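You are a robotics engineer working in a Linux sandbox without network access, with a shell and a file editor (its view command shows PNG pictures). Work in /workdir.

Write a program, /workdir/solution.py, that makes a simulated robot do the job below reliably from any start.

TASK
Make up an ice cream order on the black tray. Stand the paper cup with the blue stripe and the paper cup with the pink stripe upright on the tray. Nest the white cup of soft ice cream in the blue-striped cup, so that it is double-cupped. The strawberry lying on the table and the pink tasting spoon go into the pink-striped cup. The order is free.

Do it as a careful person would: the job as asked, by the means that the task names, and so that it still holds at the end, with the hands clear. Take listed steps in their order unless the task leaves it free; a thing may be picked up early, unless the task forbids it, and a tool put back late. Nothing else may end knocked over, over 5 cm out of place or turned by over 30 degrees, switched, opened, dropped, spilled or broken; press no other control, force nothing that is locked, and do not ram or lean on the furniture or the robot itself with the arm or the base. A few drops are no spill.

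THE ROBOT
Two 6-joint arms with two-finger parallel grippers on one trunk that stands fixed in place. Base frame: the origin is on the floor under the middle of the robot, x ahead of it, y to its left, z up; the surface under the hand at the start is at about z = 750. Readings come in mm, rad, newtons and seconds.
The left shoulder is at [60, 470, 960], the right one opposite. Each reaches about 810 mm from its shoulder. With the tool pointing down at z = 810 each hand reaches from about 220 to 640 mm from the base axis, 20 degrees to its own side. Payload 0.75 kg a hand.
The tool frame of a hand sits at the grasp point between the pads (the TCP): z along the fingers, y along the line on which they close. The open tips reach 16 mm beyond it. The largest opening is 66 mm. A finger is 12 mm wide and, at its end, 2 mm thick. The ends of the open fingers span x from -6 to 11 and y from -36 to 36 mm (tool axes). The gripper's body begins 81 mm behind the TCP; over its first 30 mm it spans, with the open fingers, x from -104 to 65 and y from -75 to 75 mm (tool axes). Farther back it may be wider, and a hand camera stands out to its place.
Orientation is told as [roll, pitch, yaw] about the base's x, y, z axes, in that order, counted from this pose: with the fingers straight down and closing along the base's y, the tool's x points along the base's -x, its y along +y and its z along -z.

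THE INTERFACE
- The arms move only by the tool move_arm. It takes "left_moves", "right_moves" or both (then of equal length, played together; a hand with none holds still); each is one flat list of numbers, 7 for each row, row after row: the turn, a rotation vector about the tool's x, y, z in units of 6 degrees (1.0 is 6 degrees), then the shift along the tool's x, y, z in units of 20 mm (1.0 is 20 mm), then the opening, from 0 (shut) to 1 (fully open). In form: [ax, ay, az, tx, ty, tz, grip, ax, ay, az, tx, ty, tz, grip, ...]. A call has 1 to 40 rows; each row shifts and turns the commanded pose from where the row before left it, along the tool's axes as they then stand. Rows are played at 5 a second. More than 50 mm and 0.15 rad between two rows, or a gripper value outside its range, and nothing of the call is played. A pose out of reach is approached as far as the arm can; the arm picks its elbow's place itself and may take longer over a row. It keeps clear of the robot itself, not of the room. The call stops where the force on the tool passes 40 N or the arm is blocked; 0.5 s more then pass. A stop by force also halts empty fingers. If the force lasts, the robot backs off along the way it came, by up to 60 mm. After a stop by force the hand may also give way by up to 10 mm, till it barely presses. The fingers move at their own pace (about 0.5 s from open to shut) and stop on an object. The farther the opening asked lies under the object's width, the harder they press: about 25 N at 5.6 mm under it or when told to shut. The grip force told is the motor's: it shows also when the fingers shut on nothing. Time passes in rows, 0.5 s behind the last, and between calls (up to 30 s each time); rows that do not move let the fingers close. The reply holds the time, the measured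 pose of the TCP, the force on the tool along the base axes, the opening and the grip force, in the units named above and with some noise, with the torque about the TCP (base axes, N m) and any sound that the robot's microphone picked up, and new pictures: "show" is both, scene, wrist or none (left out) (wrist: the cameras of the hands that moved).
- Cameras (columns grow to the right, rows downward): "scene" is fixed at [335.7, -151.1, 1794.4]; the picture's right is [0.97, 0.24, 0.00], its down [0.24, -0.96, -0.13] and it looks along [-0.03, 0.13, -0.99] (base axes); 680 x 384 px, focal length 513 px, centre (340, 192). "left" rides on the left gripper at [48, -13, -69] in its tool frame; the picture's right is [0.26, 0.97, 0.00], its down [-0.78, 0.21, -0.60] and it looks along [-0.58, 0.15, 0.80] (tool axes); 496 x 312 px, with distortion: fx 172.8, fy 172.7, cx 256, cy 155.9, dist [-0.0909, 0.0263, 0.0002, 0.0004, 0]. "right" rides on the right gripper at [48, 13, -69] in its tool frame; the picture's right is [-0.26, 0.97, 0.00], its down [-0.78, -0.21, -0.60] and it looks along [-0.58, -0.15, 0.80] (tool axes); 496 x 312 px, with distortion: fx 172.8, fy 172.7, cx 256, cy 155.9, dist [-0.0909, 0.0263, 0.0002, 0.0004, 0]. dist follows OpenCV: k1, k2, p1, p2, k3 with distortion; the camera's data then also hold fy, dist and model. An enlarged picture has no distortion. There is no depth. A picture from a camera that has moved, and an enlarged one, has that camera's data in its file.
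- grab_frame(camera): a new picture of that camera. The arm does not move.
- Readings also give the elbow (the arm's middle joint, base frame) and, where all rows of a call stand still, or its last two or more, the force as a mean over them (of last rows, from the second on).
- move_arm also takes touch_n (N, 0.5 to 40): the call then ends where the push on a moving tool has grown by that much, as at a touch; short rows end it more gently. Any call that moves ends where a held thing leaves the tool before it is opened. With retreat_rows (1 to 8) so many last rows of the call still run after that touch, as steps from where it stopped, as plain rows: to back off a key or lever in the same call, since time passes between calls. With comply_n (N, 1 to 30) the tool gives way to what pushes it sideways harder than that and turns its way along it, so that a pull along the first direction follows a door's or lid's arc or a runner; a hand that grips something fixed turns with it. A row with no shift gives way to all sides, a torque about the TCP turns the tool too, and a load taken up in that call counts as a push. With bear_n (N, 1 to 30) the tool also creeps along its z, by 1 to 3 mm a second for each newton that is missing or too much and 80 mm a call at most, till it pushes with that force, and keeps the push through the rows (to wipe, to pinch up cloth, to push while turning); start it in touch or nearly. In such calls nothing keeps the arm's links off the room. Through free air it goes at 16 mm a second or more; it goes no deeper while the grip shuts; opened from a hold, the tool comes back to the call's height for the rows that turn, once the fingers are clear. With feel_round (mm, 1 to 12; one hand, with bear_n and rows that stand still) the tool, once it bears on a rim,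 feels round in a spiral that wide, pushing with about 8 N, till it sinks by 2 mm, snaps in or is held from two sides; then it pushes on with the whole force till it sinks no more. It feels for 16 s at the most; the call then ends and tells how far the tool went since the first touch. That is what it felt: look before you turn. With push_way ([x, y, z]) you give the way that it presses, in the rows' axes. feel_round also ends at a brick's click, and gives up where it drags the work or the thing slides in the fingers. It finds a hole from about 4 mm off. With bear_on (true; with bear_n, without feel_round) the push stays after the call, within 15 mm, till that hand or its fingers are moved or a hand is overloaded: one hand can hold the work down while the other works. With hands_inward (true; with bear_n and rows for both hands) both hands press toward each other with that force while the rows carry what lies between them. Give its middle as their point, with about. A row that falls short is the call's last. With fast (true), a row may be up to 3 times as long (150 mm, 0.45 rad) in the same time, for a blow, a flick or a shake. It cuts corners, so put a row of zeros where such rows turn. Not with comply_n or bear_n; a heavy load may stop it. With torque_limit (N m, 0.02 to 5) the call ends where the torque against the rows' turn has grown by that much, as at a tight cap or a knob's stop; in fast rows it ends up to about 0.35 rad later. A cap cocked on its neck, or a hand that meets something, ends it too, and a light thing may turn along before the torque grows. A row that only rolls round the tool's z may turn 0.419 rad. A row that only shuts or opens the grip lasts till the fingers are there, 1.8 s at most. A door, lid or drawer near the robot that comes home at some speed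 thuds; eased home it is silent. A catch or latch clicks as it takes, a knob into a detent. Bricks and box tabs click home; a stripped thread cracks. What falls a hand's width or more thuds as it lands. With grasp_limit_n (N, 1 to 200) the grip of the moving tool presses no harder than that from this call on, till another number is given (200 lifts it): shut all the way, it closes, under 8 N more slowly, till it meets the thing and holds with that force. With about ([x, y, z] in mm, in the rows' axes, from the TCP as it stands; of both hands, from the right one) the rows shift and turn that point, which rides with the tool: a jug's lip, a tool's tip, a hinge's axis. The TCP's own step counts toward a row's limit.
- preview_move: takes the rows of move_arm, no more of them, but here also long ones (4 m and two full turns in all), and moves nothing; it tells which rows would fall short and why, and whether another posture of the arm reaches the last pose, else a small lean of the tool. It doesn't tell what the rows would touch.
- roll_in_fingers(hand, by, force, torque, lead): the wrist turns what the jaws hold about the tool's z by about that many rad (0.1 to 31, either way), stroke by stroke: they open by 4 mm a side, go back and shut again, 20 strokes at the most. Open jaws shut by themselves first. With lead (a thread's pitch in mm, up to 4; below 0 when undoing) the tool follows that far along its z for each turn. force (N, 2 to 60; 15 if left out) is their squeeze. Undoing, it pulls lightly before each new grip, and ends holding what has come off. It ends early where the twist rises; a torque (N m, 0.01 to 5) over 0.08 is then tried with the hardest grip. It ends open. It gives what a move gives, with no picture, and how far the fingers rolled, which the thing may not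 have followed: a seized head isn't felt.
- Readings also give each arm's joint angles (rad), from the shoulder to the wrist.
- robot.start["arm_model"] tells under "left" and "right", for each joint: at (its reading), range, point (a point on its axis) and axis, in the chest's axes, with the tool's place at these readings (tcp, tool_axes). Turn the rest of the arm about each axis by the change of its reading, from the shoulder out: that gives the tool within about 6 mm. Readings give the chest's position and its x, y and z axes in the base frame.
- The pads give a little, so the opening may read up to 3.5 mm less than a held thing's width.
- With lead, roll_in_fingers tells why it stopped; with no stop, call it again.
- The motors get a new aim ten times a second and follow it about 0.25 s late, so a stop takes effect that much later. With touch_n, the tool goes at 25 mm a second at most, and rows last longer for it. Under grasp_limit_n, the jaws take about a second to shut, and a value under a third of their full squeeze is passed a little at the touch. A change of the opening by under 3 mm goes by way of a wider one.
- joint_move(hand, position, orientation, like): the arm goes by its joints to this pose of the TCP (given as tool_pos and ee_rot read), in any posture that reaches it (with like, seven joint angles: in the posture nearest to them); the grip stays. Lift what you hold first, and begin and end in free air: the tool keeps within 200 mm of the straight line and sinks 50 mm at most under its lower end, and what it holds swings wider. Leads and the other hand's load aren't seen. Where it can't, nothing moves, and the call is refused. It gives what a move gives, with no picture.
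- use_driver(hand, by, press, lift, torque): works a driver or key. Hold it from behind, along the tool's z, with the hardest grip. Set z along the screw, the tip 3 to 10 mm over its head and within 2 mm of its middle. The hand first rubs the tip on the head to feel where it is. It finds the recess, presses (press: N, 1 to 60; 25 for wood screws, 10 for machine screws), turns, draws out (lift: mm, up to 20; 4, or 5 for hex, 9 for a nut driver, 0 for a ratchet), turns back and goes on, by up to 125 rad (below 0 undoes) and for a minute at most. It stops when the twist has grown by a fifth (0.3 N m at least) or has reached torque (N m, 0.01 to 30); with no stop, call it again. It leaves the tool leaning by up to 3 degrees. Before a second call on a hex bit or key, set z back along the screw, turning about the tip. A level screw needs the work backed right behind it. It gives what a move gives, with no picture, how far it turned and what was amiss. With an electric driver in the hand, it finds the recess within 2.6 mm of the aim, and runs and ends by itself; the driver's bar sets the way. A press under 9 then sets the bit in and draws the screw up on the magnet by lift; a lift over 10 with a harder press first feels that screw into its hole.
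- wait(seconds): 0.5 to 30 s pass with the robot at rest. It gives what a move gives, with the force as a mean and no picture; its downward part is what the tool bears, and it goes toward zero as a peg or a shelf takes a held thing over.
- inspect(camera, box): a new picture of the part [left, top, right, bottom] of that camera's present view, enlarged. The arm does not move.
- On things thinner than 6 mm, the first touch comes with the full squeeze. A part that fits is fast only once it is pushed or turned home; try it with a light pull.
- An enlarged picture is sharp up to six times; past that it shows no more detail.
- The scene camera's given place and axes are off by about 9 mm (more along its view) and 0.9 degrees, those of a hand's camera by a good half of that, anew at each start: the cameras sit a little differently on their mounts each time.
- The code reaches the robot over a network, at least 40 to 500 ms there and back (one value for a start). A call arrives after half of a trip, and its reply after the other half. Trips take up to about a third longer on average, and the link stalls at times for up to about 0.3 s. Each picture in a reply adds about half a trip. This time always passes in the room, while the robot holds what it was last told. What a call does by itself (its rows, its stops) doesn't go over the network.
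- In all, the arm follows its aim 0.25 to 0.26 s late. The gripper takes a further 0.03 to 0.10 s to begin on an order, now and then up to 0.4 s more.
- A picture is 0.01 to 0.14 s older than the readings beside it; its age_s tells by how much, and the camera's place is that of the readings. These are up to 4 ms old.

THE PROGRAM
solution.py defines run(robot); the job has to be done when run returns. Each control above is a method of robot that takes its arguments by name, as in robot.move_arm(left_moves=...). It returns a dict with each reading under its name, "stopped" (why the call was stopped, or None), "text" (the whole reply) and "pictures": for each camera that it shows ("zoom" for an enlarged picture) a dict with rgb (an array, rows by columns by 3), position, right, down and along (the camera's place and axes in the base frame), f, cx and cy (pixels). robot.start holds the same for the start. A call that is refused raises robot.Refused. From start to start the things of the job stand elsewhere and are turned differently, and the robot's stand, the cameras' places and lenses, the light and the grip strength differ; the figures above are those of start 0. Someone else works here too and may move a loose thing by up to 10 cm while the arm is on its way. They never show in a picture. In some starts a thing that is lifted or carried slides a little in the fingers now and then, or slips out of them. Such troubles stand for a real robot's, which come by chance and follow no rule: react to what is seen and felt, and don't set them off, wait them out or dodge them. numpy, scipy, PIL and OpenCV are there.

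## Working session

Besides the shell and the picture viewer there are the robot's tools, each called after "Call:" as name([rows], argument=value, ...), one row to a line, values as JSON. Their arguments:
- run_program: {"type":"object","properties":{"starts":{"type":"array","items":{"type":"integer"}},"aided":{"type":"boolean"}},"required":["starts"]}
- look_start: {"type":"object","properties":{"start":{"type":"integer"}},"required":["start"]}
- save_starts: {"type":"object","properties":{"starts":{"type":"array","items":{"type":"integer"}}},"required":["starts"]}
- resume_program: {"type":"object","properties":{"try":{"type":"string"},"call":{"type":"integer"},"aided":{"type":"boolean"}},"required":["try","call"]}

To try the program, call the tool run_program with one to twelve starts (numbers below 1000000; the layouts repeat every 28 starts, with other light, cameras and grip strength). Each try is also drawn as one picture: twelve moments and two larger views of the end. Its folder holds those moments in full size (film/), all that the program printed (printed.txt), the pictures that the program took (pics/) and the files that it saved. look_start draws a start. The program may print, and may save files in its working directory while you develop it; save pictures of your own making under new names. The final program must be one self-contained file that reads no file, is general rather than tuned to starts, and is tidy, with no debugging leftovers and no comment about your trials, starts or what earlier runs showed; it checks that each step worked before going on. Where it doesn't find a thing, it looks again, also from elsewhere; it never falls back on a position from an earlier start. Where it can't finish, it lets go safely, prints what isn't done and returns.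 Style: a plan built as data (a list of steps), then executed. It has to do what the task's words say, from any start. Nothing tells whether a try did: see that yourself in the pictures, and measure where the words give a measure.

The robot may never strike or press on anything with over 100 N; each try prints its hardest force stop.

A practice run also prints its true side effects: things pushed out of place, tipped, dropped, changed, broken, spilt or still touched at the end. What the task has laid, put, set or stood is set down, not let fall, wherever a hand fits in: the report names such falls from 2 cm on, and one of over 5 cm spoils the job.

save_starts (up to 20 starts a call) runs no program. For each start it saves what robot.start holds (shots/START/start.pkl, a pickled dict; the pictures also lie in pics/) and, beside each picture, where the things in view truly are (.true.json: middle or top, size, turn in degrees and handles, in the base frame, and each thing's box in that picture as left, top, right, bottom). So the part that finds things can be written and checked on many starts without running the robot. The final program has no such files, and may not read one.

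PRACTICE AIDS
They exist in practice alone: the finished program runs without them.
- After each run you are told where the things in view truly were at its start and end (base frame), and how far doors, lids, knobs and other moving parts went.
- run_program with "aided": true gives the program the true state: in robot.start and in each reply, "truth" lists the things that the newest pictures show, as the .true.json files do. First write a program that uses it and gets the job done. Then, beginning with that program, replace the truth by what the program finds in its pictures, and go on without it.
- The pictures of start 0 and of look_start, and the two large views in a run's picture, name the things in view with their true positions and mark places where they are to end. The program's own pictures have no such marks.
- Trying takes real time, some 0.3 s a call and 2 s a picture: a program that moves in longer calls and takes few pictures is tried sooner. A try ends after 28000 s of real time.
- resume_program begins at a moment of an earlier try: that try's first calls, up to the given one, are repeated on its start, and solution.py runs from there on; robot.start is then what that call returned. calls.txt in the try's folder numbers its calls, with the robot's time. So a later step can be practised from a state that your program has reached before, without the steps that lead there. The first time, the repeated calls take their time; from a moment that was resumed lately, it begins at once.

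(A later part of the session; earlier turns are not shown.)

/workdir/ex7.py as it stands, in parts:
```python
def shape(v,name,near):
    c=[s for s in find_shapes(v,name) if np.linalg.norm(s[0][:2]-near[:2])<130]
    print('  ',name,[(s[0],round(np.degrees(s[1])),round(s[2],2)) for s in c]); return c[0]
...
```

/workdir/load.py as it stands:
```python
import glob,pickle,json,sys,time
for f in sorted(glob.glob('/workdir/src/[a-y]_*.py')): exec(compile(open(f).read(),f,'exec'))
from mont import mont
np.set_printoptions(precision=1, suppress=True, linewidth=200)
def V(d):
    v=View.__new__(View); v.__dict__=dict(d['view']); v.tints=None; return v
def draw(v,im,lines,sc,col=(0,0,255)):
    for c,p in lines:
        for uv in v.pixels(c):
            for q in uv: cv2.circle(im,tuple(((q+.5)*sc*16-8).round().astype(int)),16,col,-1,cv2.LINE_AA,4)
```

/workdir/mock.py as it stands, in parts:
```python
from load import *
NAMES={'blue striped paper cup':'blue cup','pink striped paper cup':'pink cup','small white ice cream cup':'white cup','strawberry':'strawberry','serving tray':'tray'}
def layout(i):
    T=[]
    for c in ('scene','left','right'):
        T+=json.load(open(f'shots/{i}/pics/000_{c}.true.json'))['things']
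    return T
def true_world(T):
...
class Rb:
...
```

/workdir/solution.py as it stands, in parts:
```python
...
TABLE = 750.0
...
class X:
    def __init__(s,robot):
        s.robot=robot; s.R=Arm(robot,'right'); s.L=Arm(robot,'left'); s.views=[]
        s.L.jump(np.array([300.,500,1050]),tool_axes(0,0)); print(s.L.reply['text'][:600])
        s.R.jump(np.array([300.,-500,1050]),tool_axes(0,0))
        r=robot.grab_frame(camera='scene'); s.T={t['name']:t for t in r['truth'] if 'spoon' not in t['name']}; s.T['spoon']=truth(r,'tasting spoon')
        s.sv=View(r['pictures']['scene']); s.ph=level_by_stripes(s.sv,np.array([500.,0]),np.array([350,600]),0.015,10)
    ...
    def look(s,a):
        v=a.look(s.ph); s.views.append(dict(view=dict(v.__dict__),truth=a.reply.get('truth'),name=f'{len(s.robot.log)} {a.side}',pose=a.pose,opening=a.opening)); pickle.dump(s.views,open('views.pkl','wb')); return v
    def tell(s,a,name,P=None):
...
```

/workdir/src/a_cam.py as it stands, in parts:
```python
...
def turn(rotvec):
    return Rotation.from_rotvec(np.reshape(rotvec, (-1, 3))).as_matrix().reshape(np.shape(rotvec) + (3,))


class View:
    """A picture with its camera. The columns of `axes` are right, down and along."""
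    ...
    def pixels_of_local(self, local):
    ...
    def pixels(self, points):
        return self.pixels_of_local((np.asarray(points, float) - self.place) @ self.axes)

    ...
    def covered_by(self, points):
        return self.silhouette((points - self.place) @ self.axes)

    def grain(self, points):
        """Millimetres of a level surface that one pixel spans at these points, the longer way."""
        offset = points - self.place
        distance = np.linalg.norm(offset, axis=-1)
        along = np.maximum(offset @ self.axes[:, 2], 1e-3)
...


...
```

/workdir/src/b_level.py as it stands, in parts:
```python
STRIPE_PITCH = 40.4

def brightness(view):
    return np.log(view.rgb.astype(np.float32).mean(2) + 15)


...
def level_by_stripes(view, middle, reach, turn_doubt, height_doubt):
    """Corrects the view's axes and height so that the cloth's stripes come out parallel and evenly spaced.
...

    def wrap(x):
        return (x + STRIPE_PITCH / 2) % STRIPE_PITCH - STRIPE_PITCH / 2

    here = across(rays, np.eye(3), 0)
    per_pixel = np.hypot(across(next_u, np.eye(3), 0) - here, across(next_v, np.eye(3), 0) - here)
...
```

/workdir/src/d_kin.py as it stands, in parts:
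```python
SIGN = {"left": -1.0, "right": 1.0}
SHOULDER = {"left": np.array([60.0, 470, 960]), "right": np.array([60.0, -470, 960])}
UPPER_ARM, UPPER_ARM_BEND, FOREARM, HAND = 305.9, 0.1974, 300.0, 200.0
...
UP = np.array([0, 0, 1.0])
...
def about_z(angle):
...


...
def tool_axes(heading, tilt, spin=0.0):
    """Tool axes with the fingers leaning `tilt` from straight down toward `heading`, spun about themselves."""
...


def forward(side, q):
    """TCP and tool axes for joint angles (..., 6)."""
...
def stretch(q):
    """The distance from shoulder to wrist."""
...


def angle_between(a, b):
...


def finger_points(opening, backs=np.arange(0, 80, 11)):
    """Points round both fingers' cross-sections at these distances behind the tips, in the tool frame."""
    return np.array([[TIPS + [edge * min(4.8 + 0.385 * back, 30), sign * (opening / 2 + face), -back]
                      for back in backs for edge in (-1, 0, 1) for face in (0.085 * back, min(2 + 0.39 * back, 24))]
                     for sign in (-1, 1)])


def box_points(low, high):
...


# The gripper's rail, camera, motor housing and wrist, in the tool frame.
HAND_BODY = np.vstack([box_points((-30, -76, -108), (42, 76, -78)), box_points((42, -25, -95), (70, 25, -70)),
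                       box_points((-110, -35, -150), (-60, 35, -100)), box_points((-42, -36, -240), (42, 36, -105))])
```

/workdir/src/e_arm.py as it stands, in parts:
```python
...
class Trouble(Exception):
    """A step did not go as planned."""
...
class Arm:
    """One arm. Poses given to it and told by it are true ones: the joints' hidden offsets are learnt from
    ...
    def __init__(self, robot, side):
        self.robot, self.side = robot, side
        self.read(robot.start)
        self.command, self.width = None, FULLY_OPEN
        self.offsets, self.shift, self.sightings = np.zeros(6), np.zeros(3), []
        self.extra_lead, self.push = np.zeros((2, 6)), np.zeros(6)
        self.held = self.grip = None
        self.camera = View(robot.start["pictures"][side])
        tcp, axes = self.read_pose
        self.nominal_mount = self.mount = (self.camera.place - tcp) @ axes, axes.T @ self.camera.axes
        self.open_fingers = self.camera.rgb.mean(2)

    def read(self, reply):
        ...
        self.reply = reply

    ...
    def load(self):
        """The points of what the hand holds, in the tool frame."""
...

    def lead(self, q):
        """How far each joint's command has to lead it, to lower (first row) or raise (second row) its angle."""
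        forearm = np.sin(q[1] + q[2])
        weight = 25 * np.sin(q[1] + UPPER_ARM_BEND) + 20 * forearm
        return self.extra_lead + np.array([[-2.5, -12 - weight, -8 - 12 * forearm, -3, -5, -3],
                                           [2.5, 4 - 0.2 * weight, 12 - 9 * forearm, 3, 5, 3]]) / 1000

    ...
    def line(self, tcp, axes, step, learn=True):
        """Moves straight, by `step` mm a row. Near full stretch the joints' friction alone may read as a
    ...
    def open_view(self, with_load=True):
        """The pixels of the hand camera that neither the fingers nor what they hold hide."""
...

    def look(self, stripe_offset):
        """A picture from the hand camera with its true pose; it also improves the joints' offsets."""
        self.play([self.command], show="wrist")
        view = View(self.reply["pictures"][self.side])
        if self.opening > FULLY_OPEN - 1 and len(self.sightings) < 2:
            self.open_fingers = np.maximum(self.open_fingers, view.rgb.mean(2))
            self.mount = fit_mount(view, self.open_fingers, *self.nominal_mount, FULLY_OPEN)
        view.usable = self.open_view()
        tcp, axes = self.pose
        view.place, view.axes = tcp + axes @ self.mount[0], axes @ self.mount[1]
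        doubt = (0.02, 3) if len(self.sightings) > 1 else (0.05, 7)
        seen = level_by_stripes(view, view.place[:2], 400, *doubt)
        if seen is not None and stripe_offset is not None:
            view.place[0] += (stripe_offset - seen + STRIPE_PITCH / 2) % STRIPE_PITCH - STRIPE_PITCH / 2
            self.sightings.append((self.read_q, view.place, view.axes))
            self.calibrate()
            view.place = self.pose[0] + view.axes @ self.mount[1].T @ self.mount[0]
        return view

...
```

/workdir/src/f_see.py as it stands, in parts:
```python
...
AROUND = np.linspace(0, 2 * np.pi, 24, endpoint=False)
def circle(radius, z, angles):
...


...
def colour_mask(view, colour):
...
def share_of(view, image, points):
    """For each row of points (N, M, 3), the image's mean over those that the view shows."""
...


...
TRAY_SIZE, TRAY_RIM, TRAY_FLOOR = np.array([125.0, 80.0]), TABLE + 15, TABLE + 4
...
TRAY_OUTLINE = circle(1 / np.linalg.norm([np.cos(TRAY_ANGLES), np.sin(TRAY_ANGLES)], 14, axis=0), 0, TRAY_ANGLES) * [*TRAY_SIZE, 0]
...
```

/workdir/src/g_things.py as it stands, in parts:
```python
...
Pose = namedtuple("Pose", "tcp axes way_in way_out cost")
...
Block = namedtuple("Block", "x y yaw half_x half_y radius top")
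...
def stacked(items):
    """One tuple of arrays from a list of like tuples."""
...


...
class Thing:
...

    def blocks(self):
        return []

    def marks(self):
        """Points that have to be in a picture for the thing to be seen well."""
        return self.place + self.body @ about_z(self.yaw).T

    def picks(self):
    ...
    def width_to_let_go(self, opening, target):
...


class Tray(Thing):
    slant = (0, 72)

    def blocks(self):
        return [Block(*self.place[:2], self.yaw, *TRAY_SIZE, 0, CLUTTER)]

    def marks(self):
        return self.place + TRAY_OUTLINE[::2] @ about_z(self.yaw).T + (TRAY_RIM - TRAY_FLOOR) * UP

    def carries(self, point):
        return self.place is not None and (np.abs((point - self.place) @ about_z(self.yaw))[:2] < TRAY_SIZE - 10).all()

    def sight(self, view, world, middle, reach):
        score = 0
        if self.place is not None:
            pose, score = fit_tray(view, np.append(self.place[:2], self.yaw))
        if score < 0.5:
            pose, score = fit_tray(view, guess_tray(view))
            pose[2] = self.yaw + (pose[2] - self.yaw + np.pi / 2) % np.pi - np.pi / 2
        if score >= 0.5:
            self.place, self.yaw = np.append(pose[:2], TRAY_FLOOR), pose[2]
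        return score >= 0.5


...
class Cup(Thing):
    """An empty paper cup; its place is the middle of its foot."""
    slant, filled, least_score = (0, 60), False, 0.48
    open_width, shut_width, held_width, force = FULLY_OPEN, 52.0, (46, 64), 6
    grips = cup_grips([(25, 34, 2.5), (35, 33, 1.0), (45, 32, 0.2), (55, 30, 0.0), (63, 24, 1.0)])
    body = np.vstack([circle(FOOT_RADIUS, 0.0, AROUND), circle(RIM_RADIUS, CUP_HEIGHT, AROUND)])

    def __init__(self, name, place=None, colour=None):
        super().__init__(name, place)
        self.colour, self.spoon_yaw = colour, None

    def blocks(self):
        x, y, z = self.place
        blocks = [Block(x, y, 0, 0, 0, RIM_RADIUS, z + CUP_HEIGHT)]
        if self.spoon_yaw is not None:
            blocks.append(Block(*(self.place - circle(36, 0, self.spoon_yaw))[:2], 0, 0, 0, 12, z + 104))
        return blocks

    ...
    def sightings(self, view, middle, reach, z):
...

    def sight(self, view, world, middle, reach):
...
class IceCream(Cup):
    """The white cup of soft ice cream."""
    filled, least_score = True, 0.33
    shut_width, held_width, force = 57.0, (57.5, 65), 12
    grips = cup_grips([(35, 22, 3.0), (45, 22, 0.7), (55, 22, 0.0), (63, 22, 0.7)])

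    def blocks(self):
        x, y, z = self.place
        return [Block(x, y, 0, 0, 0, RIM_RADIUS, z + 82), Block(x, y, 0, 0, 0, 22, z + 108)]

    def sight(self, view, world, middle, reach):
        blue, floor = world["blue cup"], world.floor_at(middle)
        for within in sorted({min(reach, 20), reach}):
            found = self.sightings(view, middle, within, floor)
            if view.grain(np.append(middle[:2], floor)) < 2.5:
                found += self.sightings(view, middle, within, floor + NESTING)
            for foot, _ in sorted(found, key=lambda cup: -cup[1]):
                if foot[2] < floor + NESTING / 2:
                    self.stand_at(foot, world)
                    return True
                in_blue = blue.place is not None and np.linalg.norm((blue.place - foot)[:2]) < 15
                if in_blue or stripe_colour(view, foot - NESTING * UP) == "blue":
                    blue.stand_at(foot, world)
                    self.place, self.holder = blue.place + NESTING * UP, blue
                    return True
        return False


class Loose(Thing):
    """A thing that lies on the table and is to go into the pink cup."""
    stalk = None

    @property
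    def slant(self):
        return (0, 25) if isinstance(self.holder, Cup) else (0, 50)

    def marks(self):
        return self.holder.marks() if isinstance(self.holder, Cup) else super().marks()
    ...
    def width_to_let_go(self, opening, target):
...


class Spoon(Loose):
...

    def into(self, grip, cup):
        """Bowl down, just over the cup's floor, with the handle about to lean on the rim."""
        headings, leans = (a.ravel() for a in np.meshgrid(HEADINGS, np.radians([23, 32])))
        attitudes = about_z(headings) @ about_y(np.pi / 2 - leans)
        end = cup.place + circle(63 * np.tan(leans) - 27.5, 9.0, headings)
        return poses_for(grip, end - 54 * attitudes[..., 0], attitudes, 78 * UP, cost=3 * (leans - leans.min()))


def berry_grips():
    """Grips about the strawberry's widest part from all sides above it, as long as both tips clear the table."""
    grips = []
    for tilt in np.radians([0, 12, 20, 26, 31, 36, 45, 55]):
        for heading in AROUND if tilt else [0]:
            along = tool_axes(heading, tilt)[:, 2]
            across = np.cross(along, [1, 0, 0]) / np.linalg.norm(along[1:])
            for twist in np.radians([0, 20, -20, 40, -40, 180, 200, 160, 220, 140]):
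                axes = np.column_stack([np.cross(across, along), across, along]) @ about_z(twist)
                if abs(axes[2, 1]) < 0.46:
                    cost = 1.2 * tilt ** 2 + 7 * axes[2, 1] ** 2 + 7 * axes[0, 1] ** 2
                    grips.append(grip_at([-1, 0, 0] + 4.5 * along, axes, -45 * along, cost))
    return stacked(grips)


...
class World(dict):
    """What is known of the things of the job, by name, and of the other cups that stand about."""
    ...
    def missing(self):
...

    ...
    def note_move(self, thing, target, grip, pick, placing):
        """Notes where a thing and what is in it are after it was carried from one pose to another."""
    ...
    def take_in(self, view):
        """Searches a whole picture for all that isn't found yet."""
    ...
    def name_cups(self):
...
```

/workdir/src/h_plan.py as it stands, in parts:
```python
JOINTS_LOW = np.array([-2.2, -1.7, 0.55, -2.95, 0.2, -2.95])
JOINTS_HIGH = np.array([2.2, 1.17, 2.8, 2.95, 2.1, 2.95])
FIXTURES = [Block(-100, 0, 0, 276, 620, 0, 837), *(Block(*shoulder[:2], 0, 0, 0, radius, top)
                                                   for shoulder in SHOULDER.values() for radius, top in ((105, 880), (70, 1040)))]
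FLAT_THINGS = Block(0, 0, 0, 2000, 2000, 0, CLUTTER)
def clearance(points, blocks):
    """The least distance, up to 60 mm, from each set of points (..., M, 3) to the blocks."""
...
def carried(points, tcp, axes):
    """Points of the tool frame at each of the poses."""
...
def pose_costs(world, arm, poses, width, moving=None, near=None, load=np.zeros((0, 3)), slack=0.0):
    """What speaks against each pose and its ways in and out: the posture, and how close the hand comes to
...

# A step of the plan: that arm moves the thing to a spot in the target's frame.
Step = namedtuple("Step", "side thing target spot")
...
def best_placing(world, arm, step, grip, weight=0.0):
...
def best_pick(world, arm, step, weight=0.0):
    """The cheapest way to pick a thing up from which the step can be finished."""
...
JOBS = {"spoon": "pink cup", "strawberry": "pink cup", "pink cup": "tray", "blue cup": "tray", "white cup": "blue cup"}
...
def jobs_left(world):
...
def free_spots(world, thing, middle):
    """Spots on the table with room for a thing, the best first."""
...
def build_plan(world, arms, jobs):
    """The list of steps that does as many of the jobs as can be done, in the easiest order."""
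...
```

```bash
cd /workdir; python3 - <<'E'
p='src/g_things.py'; s=open(p).read()
s=s.replace("blocks.append(Block(*(self.place - circle(36, 0, self.spoon_yaw))[:2], 0, 0, 0, 12, z + 104))","blocks.append(Block(*(self.place - circle(42, 0, self.spoon_yaw))[:2], 0, 0, 0, 12, z + 104))")
s=s.replace('''    def marks(self):
        return self.place + self.body[len(AROUND):]

''','')
s=s.replace("slant, filled, least_score = (0, 60), False, 0.48","slant, filled, least_score = (0, 80), False, 0.48")
s=s.replace('''    def sight(self, view, world, middle, reach):
        others = [cup''','''    def sight(self, view, world, middle, reach):
        if world["white cup"].holder is self:
            return world["white cup"].sight(view, world, middle, reach)
        others = [cup''')
s=s.replace('''    def into(self, grip, cup):
        """Bowl''','''    def sight(self, view, world, middle, reach):
        found, cup = super().sight(view, world, middle, reach), world["pink cup"]
        if found and self.holder is cup:
            yaws = np.radians(np.arange(0, 360, 4))
            handles = cup.place + circle(np.array([-27, -31, -35, -39]), np.array([60, 67, 74, 81]), yaws[:, None])
            pink = cv2.GaussianBlur(colour_mask(view, "pink").astype(np.float32), (0, 0), 1.5)
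            cup.spoon_yaw = yaws[share_of(view, pink, handles).argmax()]
        return found

    def into(self, grip, cup):
        """Bowl''')
s=s.replace('''    slant = (0, 72)

    def blocks''','''    def blocks''')
s=s.replace('''    def marks(self):
        return self.place + TRAY_OUTLINE[::2] @ about_z(self.yaw).T + (TRAY_RIM - TRAY_FLOOR) * UP

''','')
open(p,'w').write(s)

p='src/d_kin.py'; s=open(p).read()
s=s.replace('''def finger_points(''','''def turning_onto(a, b):
    """The rotation vector that takes direction a to direction b."""
    axis = np.cross(a, b)
    sine = np.maximum(np.linalg.norm(axis, axis=-1, keepdims=True), 1e-9)
    return axis / sine * np.arctan2(sine, (a * b).sum(-1, keepdims=True))


def finger_points(''')
open(p,'w').write(s)

p='src/h_plan.py'; s=open(p).read()
a=s.index('# A step of the plan')
s=s[:a]+'''def way_through(arm, corners, goal):
    """Poses along five corners, one a row. The tool turns between the second and the fourth as its joints
    would, except that a cup stays upright, and it is drawn in where the arm would be too stretched."""
    spin = 1.3 * max(angle_between(arm.pose[1], forward(arm.side, goal)[1]), np.abs(goal - arm.q)[3:].max())
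    corners = np.column_stack([corners, [0, 0, 0.5, 1, 1]])
    rows = []
    for a, b in zip(corners, corners[1:]):
        count = max(np.linalg.norm(b[:3] - a[:3]) / (15 if arm.held else 24), (b[3] - a[3]) * spin / 0.12)
        rows += list(np.linspace(a, b, int(count) + 2)[int(a[3] == 0.5 or count < 0.5):])
    tcp, share = np.split(np.array(rows), [3], axis=1)
    axes = forward(arm.side, arm.q + share * (goal - arm.q))[1]
    if isinstance(arm.held, Cup):
        axes = turn(turning_onto(axes @ arm.grip.axes[2], UP)) @ axes
    wrist = tcp - arm.shift - HAND * axes[..., 2] - SHOULDER[arm.side]
    allowed = np.sqrt(np.maximum(max(545, stretch(arm.q), stretch(goal)) ** 2 - wrist[:, 2:] ** 2, 0))
    tcp[:, :2] -= wrist[:, :2] * np.maximum(1 - allowed / np.linalg.norm(wrist[:, :2], axis=1, keepdims=True), 0)
    return tcp, axes


def route(world, arm, tcp, axes):
    """Joint angles, one a row, of a way to a pose that keeps clear of everything: low with something in
    the hand, so that it can't fall far, and over everything with an empty hand."""
    here, goal = arm.pose[0], arm.joints(tcp, axes)
    points = np.vstack([HAND_BODY, *finger_points(arm.opening), arm.load()])
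    blocks = world.blocks([arm.held]) + FIXTURES + [FLAT_THINGS]
    distance, (low, high) = np.linalg.norm((tcp - here)[:2]), sorted((here[2], tcp[2]))
    aside = np.cross(UP, tcp - here) / max(distance, 1)
    liked = low if arm.held else (low + high) / 2 if distance < 130 else max((low + high) / 2, TABLE + 160)
    options = [(height, swerve) for height in {low, liked, *(high + np.array([0, 15, 35, 60, 90, 125, 165]))}
               for swerve in (0, -40, 40, -90, 90, -150, 150)] * bool(np.isfinite(goal).all())
    best = -12, None
    for height, swerve in sorted(options, key=lambda option: abs(option[0] - liked) * (4 if arm.held else 2) + abs(option[1])):
        rise = height if height >= high else low
        corners = [here, [*here[:2], max(here[2], rise)], np.append((here + tcp)[:2] / 2, height) + swerve * aside,
                   [*tcp[:2], max(tcp[2], rise)], tcp]
        if not arm.held and height < high and distance >= 130:
            corners[1][2], corners[3][2] = max(here[2], height), max(tcp[2], height)
        way = way_through(arm, np.array(corners), goal)
        q = arm.joints(*way)
        if (q > JOINTS_LOW - 0.08).all() and (q < JOINTS_HIGH + 0.04).all() and np.abs(np.diff(q, axis=0)).max() < 0.3:
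            room = clearance(carried(points, *way), blocks)
            needed = [room[k] - 3 + 0.12 * np.linalg.norm(way[0] - way[0][k], axis=1) for k in (0, -1)]
            spare = (room - np.minimum(np.min(needed, 0), 19)).min()
            if spare >= 0:
                return q
            best = max(best, (spare, q), key=lambda option: option[0])
    if best[1] is None:
        raise Trouble(f"the {arm.side} arm finds no free way to {np.round(tcp)}")
    return best[1]


def share_shown(arm, marks, tcp, axes):
    """The share of the marks that the hand camera shows from each pose."""
    local = ((marks - tcp[:, None]) @ axes - arm.mount[0]) @ arm.mount[1]
    free = cv2.erode(arm.open_view(), np.ones((9, 9), np.uint8), borderValue=0)
    shown = cv2.remap(free, arm.camera.pixels_of_local(local).astype(np.float32), None, cv2.INTER_NEAREST)
    return (shown * (local[..., 2] > 0.3 * np.linalg.norm(local, axis=-1))).mean(1)


def vantage(world, arm, thing, tcp, axes, slant, least_distance):
    """A pose near the given one from which the hand camera sees the whole of a thing, or None."""
    marks = thing.marks()[::2]
    slants, azimuths, distances = (a.ravel() for a in np.meshgrid(
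        np.radians(np.arange(slant[0], slant[1] + 1, 8)), AROUND, least_distance + np.array([0, 35, 75, 125, 190])))
    cameras = marks.mean(0) + distances[:, None] * circle(np.sin(slants), np.cos(slants), azimuths)
    sight_lines = marks[::3, None] + np.linspace(0.1, 0.8, 8)[:, None] * (cameras[:, None, None] - marks[::3, None])
    blocks = world.blocks([thing, thing.holder, arm.held, world["tray"]]) + FIXTURES
    costs = distances / 150 + (np.maximum(slants - 1, 0) / 0.3) ** 2
    costs += 5 * (clearance(sight_lines, blocks) < 0).mean(1)
    options = []
    for share in [0] if isinstance(arm.held, Cup) else [0, 0.5, 1]:
        for yaw in (0, -0.5, 0.5, -1.2, 1.2):
            there = about_z(yaw) @ turn(share * turning_onto(axes[:, 2], -UP)) @ axes
            places = cameras - there @ arm.mount[0]
            hidden = 1 - share_shown(arm, marks, places, there)
            cost = costs + 15 * hidden + np.linalg.norm(places - tcp, axis=1) / 70 + 1.5 * angle_between(there, axes)
            options += [Pose(places[k], there, np.zeros(3), np.zeros(3), cost[k]) for k in np.nonzero(hidden < 0.25)[0]]
    if options:
        costs = pose_costs(world, arm, stacked(options), arm.opening, arm.held, load=arm.load())
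        return options[costs.argmin()] if costs.min() < np.inf else None


'''+s[a:]
open(p,'w').write(s)
E
cat > src/i_work.py <<'E'
# Poses for the left hand, mirrored for the right: x, y, z and the heading in which its camera looks.
PARKED = (300, 500, 1050, -0.3)
OVERLOOKS = [(270, 300, 960, -0.65), (470, 260, 970, -0.5), (300, 130, 970, 0.3), (330, 400, 970, 0.2)]
MOVED = 8.0


def mirrored(side, station):
    x, y, z, heading = station
    return np.array([x, -SIGN[side] * y, z]), tool_axes(-SIGN[side] * heading, 0)


class Worker:
    """Looks over the table and carries out steps, one arm at a time, with the other one parked."""

    def __init__(self, robot):
        self.robot, self.world, self.stripe_offset = robot, World(), None
        self.arms = {side: Arm(robot, side) for side in SIGN}
        self.busy = self.way_back = None

    def travel(self, arm, tcp, axes):
        arm.follow(route(self.world, arm, tcp, axes))

    def take_turn(self, arm):
        """Parks every arm but this one."""
        for other in self.arms.values():
            if other.command is None:
                other.jump(*mirrored(other.side, PARKED))
            elif other is self.busy and other is not arm:
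                self.travel(other, *mirrored(other.side, PARKED))
        self.busy = arm

    def scene(self):
        """A picture from the scene camera, with its true pose and without the parts that an arm hides."""
        view = View(self.robot.grab_frame(camera="scene")["pictures"]["scene"])
        for arm in self.arms.values():
            for body in arm.bodies():
                view.usable[view.covered_by(body)] = 0
        offset = level_by_stripes(view, np.array([500.0, 0]), np.array([350, 600]), 0.015, 10)
        if self.stripe_offset is None:
            self.stripe_offset = offset
        elif offset is not None:
            view.place[0] += stripe_slip(self.stripe_offset - offset)
        return view

    def enlarged(self, view, point):
        """The scene camera's view of a point and its surroundings, five times as large."""
        size = np.array(view.rgb.shape[1::-1])
        corner = np.clip(view.pixels(point) - size / 10, 0, size * 0.8)
        zoom = View(self.robot.inspect(camera="scene", box=np.append(corner, corner + size / 5).astype(int).tolist())["pictures"]["zoom"])
        zoom.place, zoom.axes = view.place, view.axes
        return zoom

    def look_at(self, arm, thing, tcp, axes, slant=None):
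        """Finds a thing anew with the hand camera, from near a pose and else from farther off."""
        for distance in (130, 230, 320):
            pose = vantage(self.world, arm, thing, tcp, axes, slant or thing.slant, distance)
            if pose:
                self.travel(arm, pose.tcp, pose.axes)
                if thing.sight(arm.look(self.stripe_offset), self.world, thing.place, 115):
                    return True
        return False

    def align(self, arm, view):
        """Brings the arm's y, which the stripes don't tell, into line with that of the cups already found."""
        misses = [cup.place[1] - foot[1] for cup in self.world.cups() if view.grain(cup.place) < 4.5
                  for foot, _ in cup.sightings(view, cup.place, 22, cup.place[2])[:1] if abs(cup.place[0] - foot[0]) < 8]
        if misses:
            arm.shift[1] += np.median(misses)
            view.place[1] += np.median(misses)

    def survey(self):
        """Finds all things afresh: with the scene camera, then with the hand cameras from more and more places."""
        self.take_turn(None)
        self.world = world = World()
        view = self.scene()
        world.take_in(view)
        berry = world["strawberry"]
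        if berry.place is not None and not isinstance(berry.holder, Cup):
            berry.sight(self.enlarged(view, berry.place), world, berry.place, 30)
        for number, station in enumerate(OVERLOOKS):
            for arm in self.arms.values():
                if world.missing() or not arm.sightings:
                    self.take_turn(arm)
                    self.travel(arm, *mirrored(arm.side, station))
                    view = arm.look(self.stripe_offset)
                    self.align(arm, view)
                    if number:
                        world.take_in(view)
                    self.look_closer(arm, view, 650 if number else 480)

    def look_closer(self, arm, view, farthest):
        """Tells the cups on this arm's side apart by their stripes, and looks into the pink one."""
        world = self.world
        cups = [cup for cup in [*world.other_cups, world["white cup"]]
                if cup.place is not None and 0 <= -SIGN[arm.side] * cup.place[1] < farthest]
        for cup in sorted(cups, key=lambda cup: (cup.filled, abs(cup.place[1]))):
            if world["blue cup"].place is None or world["pink cup"].place is None and not cup.filled:
                if not (view.grain(cup.place) < 2.5 and cup.sight(view, world, cup.place, 20) and cup.colour):
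                    self.look_at(arm, cup, *arm.pose, slant=(40, 56))
                world.name_cups()
        pink, unseen = world["pink cup"], [thing for thing in world.missing() if isinstance(thing, Loose)]
        if unseen and pink.place is not None and SIGN[arm.side] * pink.place[1] < 60:
            if self.look_at(arm, pink, *arm.pose, slant=(0, 24)):
                view = arm.look(self.stripe_offset)
                for thing in unseen:
                    thing.sight(view, world, pink.place, 300)

    def has_moved(self, arm, thing):
        """Takes a last look at a thing, from where the hand is about to go in."""
        place, yaw, holder = thing.place, thing.yaw, thing.holder
        if isinstance(thing, Tray):
            return thing.sight(self.scene(), self.world, place, 115) and np.linalg.norm(thing.place - place) > MOVED
        if not thing.sight(arm.look(self.stripe_offset), self.world, place, 115):
            return share_shown(arm, thing.marks(), arm.pose[0][None], arm.pose[1])[0] > 0.95
        if np.linalg.norm(thing.place - place) > MOVED:
            return True
        thing.place, thing.yaw, thing.holder = place, yaw, holder
        return False

    def close_in(self, arm, thing, choose):
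        """Goes in to the pose at a thing that `choose` finds best, looking on the way, and anew if the
        thing has been moved."""
        def choice():
            result = choose()
            if result.cost == np.inf:
                raise Trouble(f"the {arm.side} hand can't get at the {thing.name}")
            return result, result.pose

        for _ in range(4):
            best, pose = choice()
            if isinstance(thing, (Cup, Loose)):
                if not self.look_at(arm, thing, pose.tcp + pose.way_in, pose.axes):
                    raise Trouble(f"the {thing.name} is no longer where it was")
                best, pose = choice()
            self.travel(arm, pose.tcp + pose.way_in, pose.axes)
            arm.settle(pose.tcp + pose.way_in, pose.axes, 3, 2)
            if thing is self.world["table"] or not self.has_moved(arm, thing):
                self.way_back = pose.tcp + pose.way_in, pose.axes
                arm.line(pose.tcp, pose.axes, 9)
                arm.settle(pose.tcp, pose.axes, 1.5, 3)
                return best
        raise Trouble(f"the {thing.name} keeps moving")

    def go_out(self, arm, pose):
        self.way_back = pose.tcp + pose.way_out, pose.axes
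        arm.line(*self.way_back, 10)
        arm.settle(*self.way_back, 6, 2)
        self.way_back = None

    def holds(self, arm):
        return arm.held.held_width[0] < arm.opening < arm.held.held_width[1] and arm.squeeze > 1.5

    def carry_out(self, step):
        world, arm = self.world, self.arms[step.side]
        thing, target = world[step.thing], world[step.target]
        self.take_turn(arm)
        arm.fingers(thing.open_width)
        pick = self.close_in(arm, thing, lambda: best_pick(world, arm, step, 0.7))
        arm.fingers(thing.shut_width, 6, grasp_limit_n=thing.force)
        arm.held, arm.grip = thing, pick.grip
        if not self.holds(arm):
            raise Trouble(f"the {arm.side} hand missed the {thing.name}")
        self.go_out(arm, pick.pose)
        placing = self.put_down(arm, step)
        world.note_move(thing, target, pick.grip, pick.pose, placing)
        if not (self.look_at(arm, thing, *arm.pose) and thing.holder is target):
            raise Trouble(f"the {thing.name} didn't end up where it should")

    def put_down(self, arm, step):
        thing, target = arm.held, self.world[step.target]

        def choose():
            if not self.holds(arm):
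                raise Trouble(f"the {thing.name} slipped from the {arm.side} hand")
            return best_placing(self.world, arm, step, arm.grip, 0.7)

        pose = self.close_in(arm, target, choose).pose
        arm.fingers(thing.width_to_let_go(arm.opening, target), 5)
        arm.held = None
        self.go_out(arm, pose)
        return pose

    def let_go(self):
        """After trouble: backs out, sets down what the hand still holds, and rises clear."""
        arm = self.busy
        if arm is None:
            return
        if arm.held and not self.holds(arm):
            arm.held = None
        if not arm.held:
            arm.fingers(min(arm.width, arm.opening) + 18)
        if self.way_back:
            way_back, self.way_back = self.way_back, None
            arm.line(*way_back, 10)
        if arm.held:
            spots = free_spots(self.world, arm.held, arm.pose[0])
            steps = (Step(arm.side, arm.held.name, "table", spot) for spot in spots)
            self.put_down(arm, next(step for step in steps if best_placing(self.world, arm, step, arm.grip).cost < 8))
        tcp, axes = arm.pose
        arm.line(np.append(tcp[:2], max(tcp[2], TABLE + 150)), axes, 15)


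def run(robot):
    worker, failures = Worker(robot), Counter()
    for _ in range(12):
        step = None
        try:
            worker.survey()
            plan = build_plan(worker.world, worker.arms, [job for job in jobs_left(worker.world) if failures[job] < 4])
            if not plan:
                break
            for step in plan:
                worker.carry_out(step)
        except Trouble as trouble:
            print(f"Trying again: {trouble}.")
            failures[step and step.thing] += 1
            worker.let_go()
    worker.take_turn(None)
    for job in jobs_left(worker.world):
        print(f"Not done: the {job} is not in its place ({JOBS[job]}).")
E
python3 - <<'E'
p='/workdir/src/e_arm.py'; s=open(p).read()
s=s.replace('''    def lead(self, q):''','''    def bodies(self):
        """Convex bodies that enclose the hand, what it holds and the arm's links."""
        tcp, axes = self.pose
        joints = [tcp - HAND * axes[:, 2], self.reply[self.side + "_elbow"], SHOULDER[self.side]]
        ball = box_points((-42, -42, -42), (42, 42, 42))
        hand = [*HAND_PARTS, np.vstack([*finger_points(self.opening), self.load()])]
        return [tcp + part @ axes.T for part in hand] + [np.vstack([a + ball, b + ball]) for a, b in zip(joints, joints[1:])]

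    def lead(self, q):''')
s=s.replace("view.place[0] += (stripe_offset - seen + STRIPE_PITCH / 2) % STRIPE_PITCH - STRIPE_PITCH / 2","view.place[0] += stripe_slip(stripe_offset - seen)")
open(p,'w').write(s)
p='/workdir/src/b_level.py'; s=open(p).read()
s=s.replace('''    def wrap(x):
        return (x + STRIPE_PITCH / 2) % STRIPE_PITCH - STRIPE_PITCH / 2

''','').replace('wrap(','stripe_slip(')
s=s.replace('''def brightness(view):''','''def stripe_slip(x):
    """A distance across the cloth's stripes, less the whole stripes in it."""
    return (x + STRIPE_PITCH / 2) % STRIPE_PITCH - STRIPE_PITCH / 2


def brightness(view):''')
open(p,'w').write(s)
p='/workdir/src/d_kin.py'; s=open(p).read()
a=s.index('HAND_BODY =')
s=s[:a]+'''HAND_PARTS = [box_points((-30, -76, -108), (42, 76, -78)), box_points((42, -25, -95), (70, 25, -70)),
              box_points((-110, -35, -150), (-60, 35, -100)), box_points((-42, -36, -240), (42, 36, -105))]
HAND_BODY = np.vstack(HAND_PARTS)
'''
open(p,'w').write(s)
E
cat > mock2.py <<'E'
# dry run of the worker with perfect perception and an ideal arm
from mock import *
class Fake(Arm):
    def jump(s,tcp,axes): s.read_q=s.joints(tcp,axes); s.command=1
    def follow(s,path,learn=True):
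        s.read_q=path[-1]; LOG['rows']+=len(path)
        tcp,axes=forward(s.side,path)
        if s.held:
            low=carried(s.load(),tcp,axes)[...,2].min(-1)-TABLE
            LOG['h'].append(int(low.max())); LOG['rows_held']+=len(path)
        LOG['stretch']=max(LOG['stretch'],int(stretch(path).max()))
    def settle(s,*a): pass
    def fingers(s,width,rows=3,**k):
        s.width=min(width,66); s.opening=s.width if not k else np.mean(LOG['thing'].held_width); s.squeeze=5*bool(k)
    def look(s,o): LOG['looks']+=1; return None
for c in (Cup,IceCream,Loose,Spoon,Tray): c.sight=lambda *a:True
Worker.scene=lambda s:None
_v=vantage
def vantage2(world,arm,thing,tcp,axes,slant,d):
    p=_v(world,arm,thing,tcp,axes,slant,d)
    if p is None: LOG['v'].append('NONE'); return p
    cam=p.tcp+p.axes@arm.mount[0]-thing.marks().mean(0)
    LOG['v'].append(f"{thing.name[:3]} d{np.linalg.norm(cam):.0f} s{np.degrees(np.arccos(cam[2]/np.linalg.norm(cam))):.0f} m{np.linalg.norm(p.tcp-tcp):.0f} a{np.degrees(angle_between(p.axes,axes)):.0f} v{share_shown(arm,thing.marks(),p.tcp[None],p.axes)[0]:.2f}")
    return p
import load
load.vantage=vantage2
for i in map(int,sys.argv[1:]):
    w=true_world(layout(i)); r=Rb(i); W=Worker(r); W.arms={s:Fake(r,s) for s in SIGN}; W.world=w; W.take_turn(None)
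    plan=build_plan(w,W.arms,jobs_left(w))
    for st in plan:
        LOG=dict(rows=0,rows_held=0,h=[],v=[],looks=0,stretch=0,thing=w[st.thing]); t=time.time()
        try: W.carry_out(st)
        except Trouble as e: print('   TROUBLE',e); W.arms[st.side].held=None
        print(i,st.side[0],st.thing[:5],f'{time.time()-t:.1f}s',LOG['rows'],LOG['rows_held'],LOG['h'],LOG['stretch'],' | '.join(LOG['v']),flush=True)
E
python3 mock2.py 0 5
```

```text
0 l spoon 1.0s 121 60 [34, 103, 114, 78] 537 spo d130 s8 m24 a0 v1.00 | pin d165 s48 m105 a34 v1.00 | spo d165 s16 m55 a72 v1.00
0 l straw 2.2s 99 50 [32, 127, 127, 87] 473 str d130 s40 m10 a0 v1.00 | pin d205 s24 m77 a0 v1.00 | str d205 s16 m45 a0 v0.98
0 r pink  0.6s 137 43 [32, 33, 26] 526 pin d165 s64 m57 a0 v1.00 | pin d165 s64 m51 a0 v1.00
0 r blue  0.9s 76 23 [32, 33, 26] 528 blu d165 s64 m61 a0 v1.00 | blu d165 s64 m49 a0 v1.00
0 r white 1.0s 81 42 [32, 69, 106, 82] 514 whi d165 s64 m49 a0 v1.00 | blu d205 s64 m134 a0 v1.00 | whi d165 s64 m43 a0 v1.00
5 l spoon 0.7s 97 48 [35, 157, 121, 78] 514 spo d166 s48 m37 a0 v1.00 | pin d205 s8 m55 a42 v1.00 | spo d165 s16 m55 a21 v1.00
5 l straw 2.6s 74 39 [32, 92, 95, 87] 528 str d130 s32 m38 a0 v1.00 | pin d165 s24 m65 a0 v1.00 | str d165 s8 m22 a0 v1.00
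5 l pink  0.8s 94 33 [32, 33, 26] 517 pin d165 s64 m26 a28 v1.00 | pin d165 s64 m20 a28 v1.00
5 r blue  1.3s 121 37 [32, 48, 26] 538 blu d165 s56 m30 a18 v1.00 | blu d165 s64 m28 a0 v1.00
5 r white 1.0s 93 44 [31, 70, 106, 82] 512 whi d165 s64 m49 a0 v1.00 | blu d205 s64 m127 a29 v1.00 | whi d165 s64 m42 a0 v1.00
```

```bash
cd /workdir; (python3 mock2.py $(seq 0 2 27) > w/m0.txt 2>&1 &  python3 mock2.py $(seq 1 2 27) > w/m1.txt 2>&1; wait); cat w/m0.txt w/m1.txt | grep -A1 -i "trouble\|none\|error\|Trace" | cut -c1-200; echo; cat w/m0.txt w/m1.txt | grep " pink\| blue" | awk '{print}' | python3 -c "
import sys,re
for l in sys.stdin:
    m=re.search(r'\[(.*)\]',l)
    if m and m.group(1) and max(map(int,m.group(1).split(',')))>40: print(l[:130].rstrip())
"; echo; cat w/m0.txt w/m1.txt | grep " white" | cut -c1-140
```

```text
10 r blue  1.9s 142 47 [31, 68, 26] 562 blu d165 s64 m56 a0 v0.98 | blu d165 s64 m49 a0 v1.00
12 r blue  1.7s 134 45 [32, 93, 26] 527 blu d165 s64 m28 a23 v0.98 | blu d165 s64 m35 a0 v1.00
5 r blue  1.6s 121 37 [32, 48, 26] 538 blu d165 s56 m30 a18 v1.00 | blu d165 s64 m28 a0 v1.00
7 r blue  1.6s 106 53 [31, 68, 26] 533 blu d165 s64 m32 a18 v1.00 | blu d165 s64 m25 a0 v1.00
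17 r blue  1.5s 110 55 [32, 93, 26] 558 blu d165 s64 m55 a0 v1.00 | blu d165 s64 m49 a0 v1.00
21 l blue  0.7s 106 53 [31, 48, 26] 545 blu d165 s64 m58 a0 v1.00 | blu d165 s64 m51 a0 v1.00

0 r white 1.2s 81 42 [32, 69, 106, 82] 514 whi d165 s64 m49 a0 v1.00 | blu d205 s64 m134 a0 v1.00 | whi d165 s64 m43 a0 v1.00
2 r white 1.0s 127 45 [32, 70, 106, 82] 522 whi d165 s64 m49 a0 v1.00 | blu d205 s64 m132 a0 v1.00 | whi d165 s64 m42 a0 v1.00
4 r white 1.3s 82 41 [31, 71, 106, 82] 488 whi d165 s64 m50 a0 v1.00 | blu d205 s64 m132 a0 v1.00 | whi d165 s64 m44 a0 v1.00
6 r white 1.1s 94 50 [32, 69, 106, 82] 507 whi d165 s64 m48 a0 v1.00 | blu d205 s64 m132 a0 v1.00 | whi d165 s64 m41 a0 v1.00
8 r white 1.0s 99 46 [32, 69, 106, 82] 501 whi d165 s64 m47 a0 v1.00 | blu d205 s64 m131 a0 v1.00 | whi d165 s64 m21 a40 v1.00
10 r white 1.1s 93 48 [32, 91, 106, 82] 542 whi d165 s64 m49 a0 v0.98 | blu d255 s64 m154 a29 v1.00 | whi d165 s64 m43 a0 v1.00
12 r white 0.9s 94 45 [32, 91, 106, 82] 510 whi d165 s64 m22 a40 v1.00 | blu d255 s64 m166 a29 v1.00 | whi d165 s64 m41 a0 v1.00
14 r white 1.1s 84 43 [32, 51, 106, 82] 469 whi d165 s64 m47 a0 v1.00 | blu d165 s64 m101 a0 v1.00 | whi d165 s64 m42 a0 v1.00
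16 r white 1.2s 85 44 [31, 69, 106, 82] 469 whi d165 s64 m47 a0 v1.00 | blu d205 s64 m119 a0 v0.98 | whi d165 s64 m42 a0 v1.00
18 r white 1.3s 104 55 [31, 52, 106, 82] 526 whi d165 s64 m47 a0 v1.00 | blu d165 s64 m100 a0 v1.00 | whi d165 s64 m44 a0 v0.98
20 r white 1.2s 89 46 [32, 69, 106, 82] 510 whi d165 s64 m47 a0 v1.00 | blu d205 s64 m133 a0 v1.00 | whi d165 s64 m43 a0 v1.00
22 l white 1.0s 87 44 [32, 70, 106, 82] 509 whi d165 s64 m48 a0 v1.00 | blu d205 s64 m118 a0 v0.98 | whi d165 s64 m44 a0 v1.00
24 r white 1.1s 86 43 [32, 70, 106, 82] 524 whi d165 s64 m49 a0 v1.00 | blu d205 s64 m134 a0 v1.00 | whi d165 s64 m43 a0 v1.00
26 r white 1.2s 98 51 [32, 52, 106, 82] 512 whi d165 s64 m49 a0 v1.00 | blu d165 s64 m100 a0 v1.00 | whi d165 s64 m44 a0 v0.98
1 r white 0.9s 98 49 [32, 70, 106, 82] 558 whi d165 s64 m49 a0 v1.00 | blu d205 s64 m127 a29 v1.00 | whi d165 s64 m42 a0 v1.00
3 r white 1.2s 88 43 [31, 71, 106, 82] 488 whi d165 s64 m49 a0 v1.00 | blu d205 s64 m117 a0 v1.00 | whi d165 s64 m45 a0 v1.00
5 r white 1.1s 93 44 [31, 70, 106, 82] 512 whi d165 s64 m49 a0 v1.00 | blu d205 s64 m127 a29 v1.00 | whi d165 s64 m42 a0 v1.00
7 r white 0.9s 86 42 [32, 70, 106, 82] 521 whi d165 s64 m49 a0 v1.00 | blu d205 s64 m132 a0 v1.00 | whi d165 s64 m44 a0 v0.98
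9 r white 1.2s 94 47 [31, 69, 106, 82] 511 whi d165 s64 m47 a0 v1.00 | blu d205 s64 m119 a0 v1.00 | whi d165 s64 m43 a0 v0.98
11 r white 1.2s 85 39 [32, 51, 106, 82] 525 whi d165 s64 m48 a0 v1.00 | blu d165 s64 m101 a0 v1.00 | whi d165 s64 m42 a0 v1.00
13 r white 1.1s 92 46 [31, 70, 106, 82] 492 whi d165 s64 m47 a0 v1.00 | blu d205 s64 m134 a0 v1.00 | whi d165 s64 m43 a0 v1.00
15 r white 1.2s 86 44 [32, 51, 106, 82] 499 whi d165 s64 m46 a0 v1.00 | blu d165 s64 m100 a0 v1.00 | whi d165 s64 m42 a0 v1.00
17 r white 0.8s 84 43 [32, 69, 106, 82] 559 whi d165 s64 m47 a0 v1.00 | blu d205 s64 m126 a29 v1.00 | whi d165 s64 m41 a0 v1.00
19 r white 0.9s 82 39 [32, 69, 106, 82] 488 whi d165 s64 m48 a0 v1.00 | blu d205 s64 m117 a0 v1.00 | whi d165 s64 m43 a0 v0.98
21 r white 0.9s 138 49 [32, 53, 106, 82] 477 whi d165 s64 m48 a0 v1.00 | blu d165 s64 m101 a0 v1.00 | whi d165 s64 m42 a0 v1.00
23 l white 0.8s 105 56 [32, 70, 106, 82] 530 whi d165 s64 m50 a0 v0.98 | blu d205 s64 m134 a0 v1.00 | whi d165 s64 m43 a0 v1.00
25 r white 1.2s 92 46 [32, 70, 106, 82] 493 whi d165 s64 m48 a0 v1.00 | blu d205 s64 m133 a0 v1.00 | whi d165 s64 m44 a0 v1.00
27 r white 1.0s 97 48 [32, 69, 106, 82] 533 whi d165 s64 m47 a0 v1.00 | blu d205 s64 m118 a29 v1.00 | whi d165 s64 m44 a0 v0.98
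```

```bash
cd /workdir; cat > dev.py <<'E'


# ---- development logging ----
import pickle, time, traceback
np.set_printoptions(precision=1, suppress=True, linewidth=220)
D = dict(views=[], last=None, n=0, truth=[], log=[])
NAMES = {'blue cup': 'blue striped paper cup', 'pink cup': 'pink striped paper cup', 'white cup': 'small white ice cream cup', 'strawberry': 'strawberry', 'tray': 'serving tray', 'spoon': 'tasting spoon'}
def truth_of(name, near=None):
    c = [t for t in D['truth'] if t['name'] == NAMES.get(name) or name == 'cup' and 'cup' in t['name']]
    if name == 'spoon' and near is None: near = np.array([300, 0, 750])
    if near is not None: c.sort(key=lambda t: np.linalg.norm(np.array(t['centre'][:2]) - near[:2]))
    return c[0] if c else None
class Logged:
    def __init__(s, r): s._r = r; s.start = r.start; s.Refused = r.Refused
    def __getattr__(s, n):
        f = getattr(s._r, n)
        def g(**k):
            rep = f(**k); D['n'] += 1; D['last'] = rep
            if rep.get('pictures'): D['truth'] = rep.get('truth', [])
            if rep.get('stopped'): print('   !! call', D['n'], n, rep['stopped'][:200])
            for line in rep['text'].split('\n'):
                if 'sound' in line or 'heard' in line or 'thud' in line: print('   !! call', D['n'], line[:200])
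            D['log'].append((n, k, {a: b for a, b in rep.items() if a not in ('pictures', 'arm_model')}))
            return rep
        return g
def keep(v, name, **k):
    v.number = len(D['views']); D['views'].append(dict(view={a: b for a, b in v.__dict__.items() if a != 'tints'}, truth=D['truth'], name=f"{len(D['views'])} c{D['n']} {name}", **k))
def patch(cls, name):
    old = getattr(cls, name)
    def deco(f):
        setattr(cls, name, lambda *a, **k: f(old, *a, **k))
    return deco
@patch(Arm, 'look')
def _(old, arm, off):
    n = len(arm.sightings); before = arm.pose[0]; v = old(arm, off)
    keep(v, arm.side, pose=arm.pose, opening=arm.opening, mount=arm.mount, held=arm.held and arm.held.name, grip=arm.held and tuple(arm.grip))
    msg = f"  [{v.number} c{D['n']}] {arm.side} look at tcp {arm.pose[0]} " + (f"corr {arm.pose[0]-before}" if len(arm.sightings) > n else 'NOT LEVELLED')
    if arm.held:
        t = truth_of(arm.held.name, arm.pose[0]); att = arm.pose[1] @ arm.grip.axes.T
        mid = arm.pose[0] - att @ arm.grip.tcp + att[:, 2] * {'white cup': 54, 'spoon': 0, 'strawberry': 0}.get(arm.held.name, 35.5)
        if t: msg += f" | held {arm.held.name} model-true {mid - t['centre']} tilt {t['tilt']} op {arm.opening} sq {arm.squeeze}"
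    print(msg); return v
@patch(Worker, 'scene')
def _(old, w):
    v = old(w); keep(v, 'scene'); print(f"  [{v.number} c{D['n']}] scene, offset", w.stripe_offset); return v
@patch(Worker, 'enlarged')
def _(old, w, view, point):
    v = old(w, view, point); keep(v, 'zoom'); return v
def logged_sight(old, thing, view, world, middle, reach):
    D['score'] = None; before = thing.place; ok = old(thing, view, world, middle, reach)
    t = truth_of(thing.name, thing.place); msg = f"      {thing.name}: " + ('found' if ok else 'NOT FOUND') + f" {D['score']}"
    if ok: msg += f" {thing.place} in {thing.holder and thing.holder.name} {getattr(thing, 'colour', '') if thing.name == 'cup' else ''}" + ('' if before is None else f" moved {np.linalg.norm(thing.place - before):.1f}")
    if ok and t and not isinstance(thing.holder, Cup) or ok and t and isinstance(thing, Cup):
        msg += f" err {(thing.place - t['centre'])[:2]}"
        if not isinstance(thing, Cup): msg += f" yaw err {(np.degrees(thing.yaw) - t['yaw'] + 90 * isinstance(thing, Tray) + 180) % 360 - 180:.0f}"
    if t and (not ok or t['tilt'] > 3 or isinstance(thing.holder, Cup)): msg += f" true {t['centre']} tilt {t['tilt']} z {t['foot_top_z']}"
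    print(msg); return ok
for c in (Tray, Cup, IceCream, Loose): patch(c, 'sight')(logged_sight)
_find_cups, _find_shapes, _fit_tray, _area = find_cups, find_shapes, fit_tray, area_in_cup
def find_cups(*a):
    r = _find_cups(*a); D['score'] = [round(float(c[1]), 2) for c in r[:3]]; return r
def find_shapes(*a):
    r = _find_shapes(*a); D['score'] = [round(float(c[2]), 2) for c in r[:3]]; return r
def fit_tray(*a):
    r = _fit_tray(*a); D['score'] = round(float(r[1]), 2); return r
def area_in_cup(*a):
    r = _area(*a); D['score'] = (D['score'], int(r)); return r
@patch(Worker, 'carry_out')
def _(old, w, step):
    print(f"STEP {step.side} {step.thing} -> {step.target} {step.spot} (call {D['n']}, t {D['last'].get('clock')})"); return old(w, step)
@patch(Worker, 'survey')
def _(old, w):
    print(f"SURVEY (call {D['n']})"); old(w); print('   missing', [t.name for t in w.world.missing()], 'left', jobs_left(w.world), 'others', [c.place[:2] for c in w.world.other_cups], 'shift', [a.shift for a in w.arms.values()])
@patch(Arm, 'fingers')
def _(old, arm, width, rows=3, **k):
    old(arm, width, rows, **k); tilt = np.degrees(np.arccos(-arm.pose[1][2, 2]))
    print(f"    c{D['n']} fingers {width:.0f}: opening {arm.opening} squeeze {arm.squeeze} tcp {arm.pose[0]} tilt {tilt:.0f} stretch {stretch(arm.q):.0f}")
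@patch(Arm, 'settle')
def _(old, arm, tcp, axes, tol, tries):
    e = arm.pose[0] - tcp; old(arm, tcp, axes, tol, tries)
    if np.linalg.norm(arm.pose[0] - tcp) > 1.5 * tol or np.linalg.norm(e) > 7: print(f"    c{D['n']} settle({tol}) {e} -> {arm.pose[0] - tcp}")
@patch(Worker, 'go_out')
def _(old, w, arm, pose):
    old(w, arm, pose)
    if arm.held: print(f"    c{D['n']} lifted: opening {arm.opening} squeeze {arm.squeeze}")
_run = run
def run(robot):
    t = time.time()
    try: _run(Logged(robot))
    finally:
        pickle.dump(D['views'], open('views.pkl', 'wb')); pickle.dump(D['log'], open('log.pkl', 'wb')); print('wall', round(time.time() - t), 'calls', D['n'])
E
cat > mk.sh <<'E'
#!/bin/bash
# mk.sh [dev]: builds solution.py from src
cd /workdir
python3 - "$@" <<'P'
import glob,sys
s='\n\n\n'.join(open(f).read().strip('\n') for f in sorted(glob.glob('src/[a-y]_*.py')))+'\n'
for x in sys.argv[1:]: s+=open(x+'.py').read()
open('solution.py','w').write(s); compile(s,'solution.py','exec'); print(len(s.split('\n')),'lines')
P
E
chmod +x mk.sh; ./mk.sh dev
```

```text
1593 lines
```

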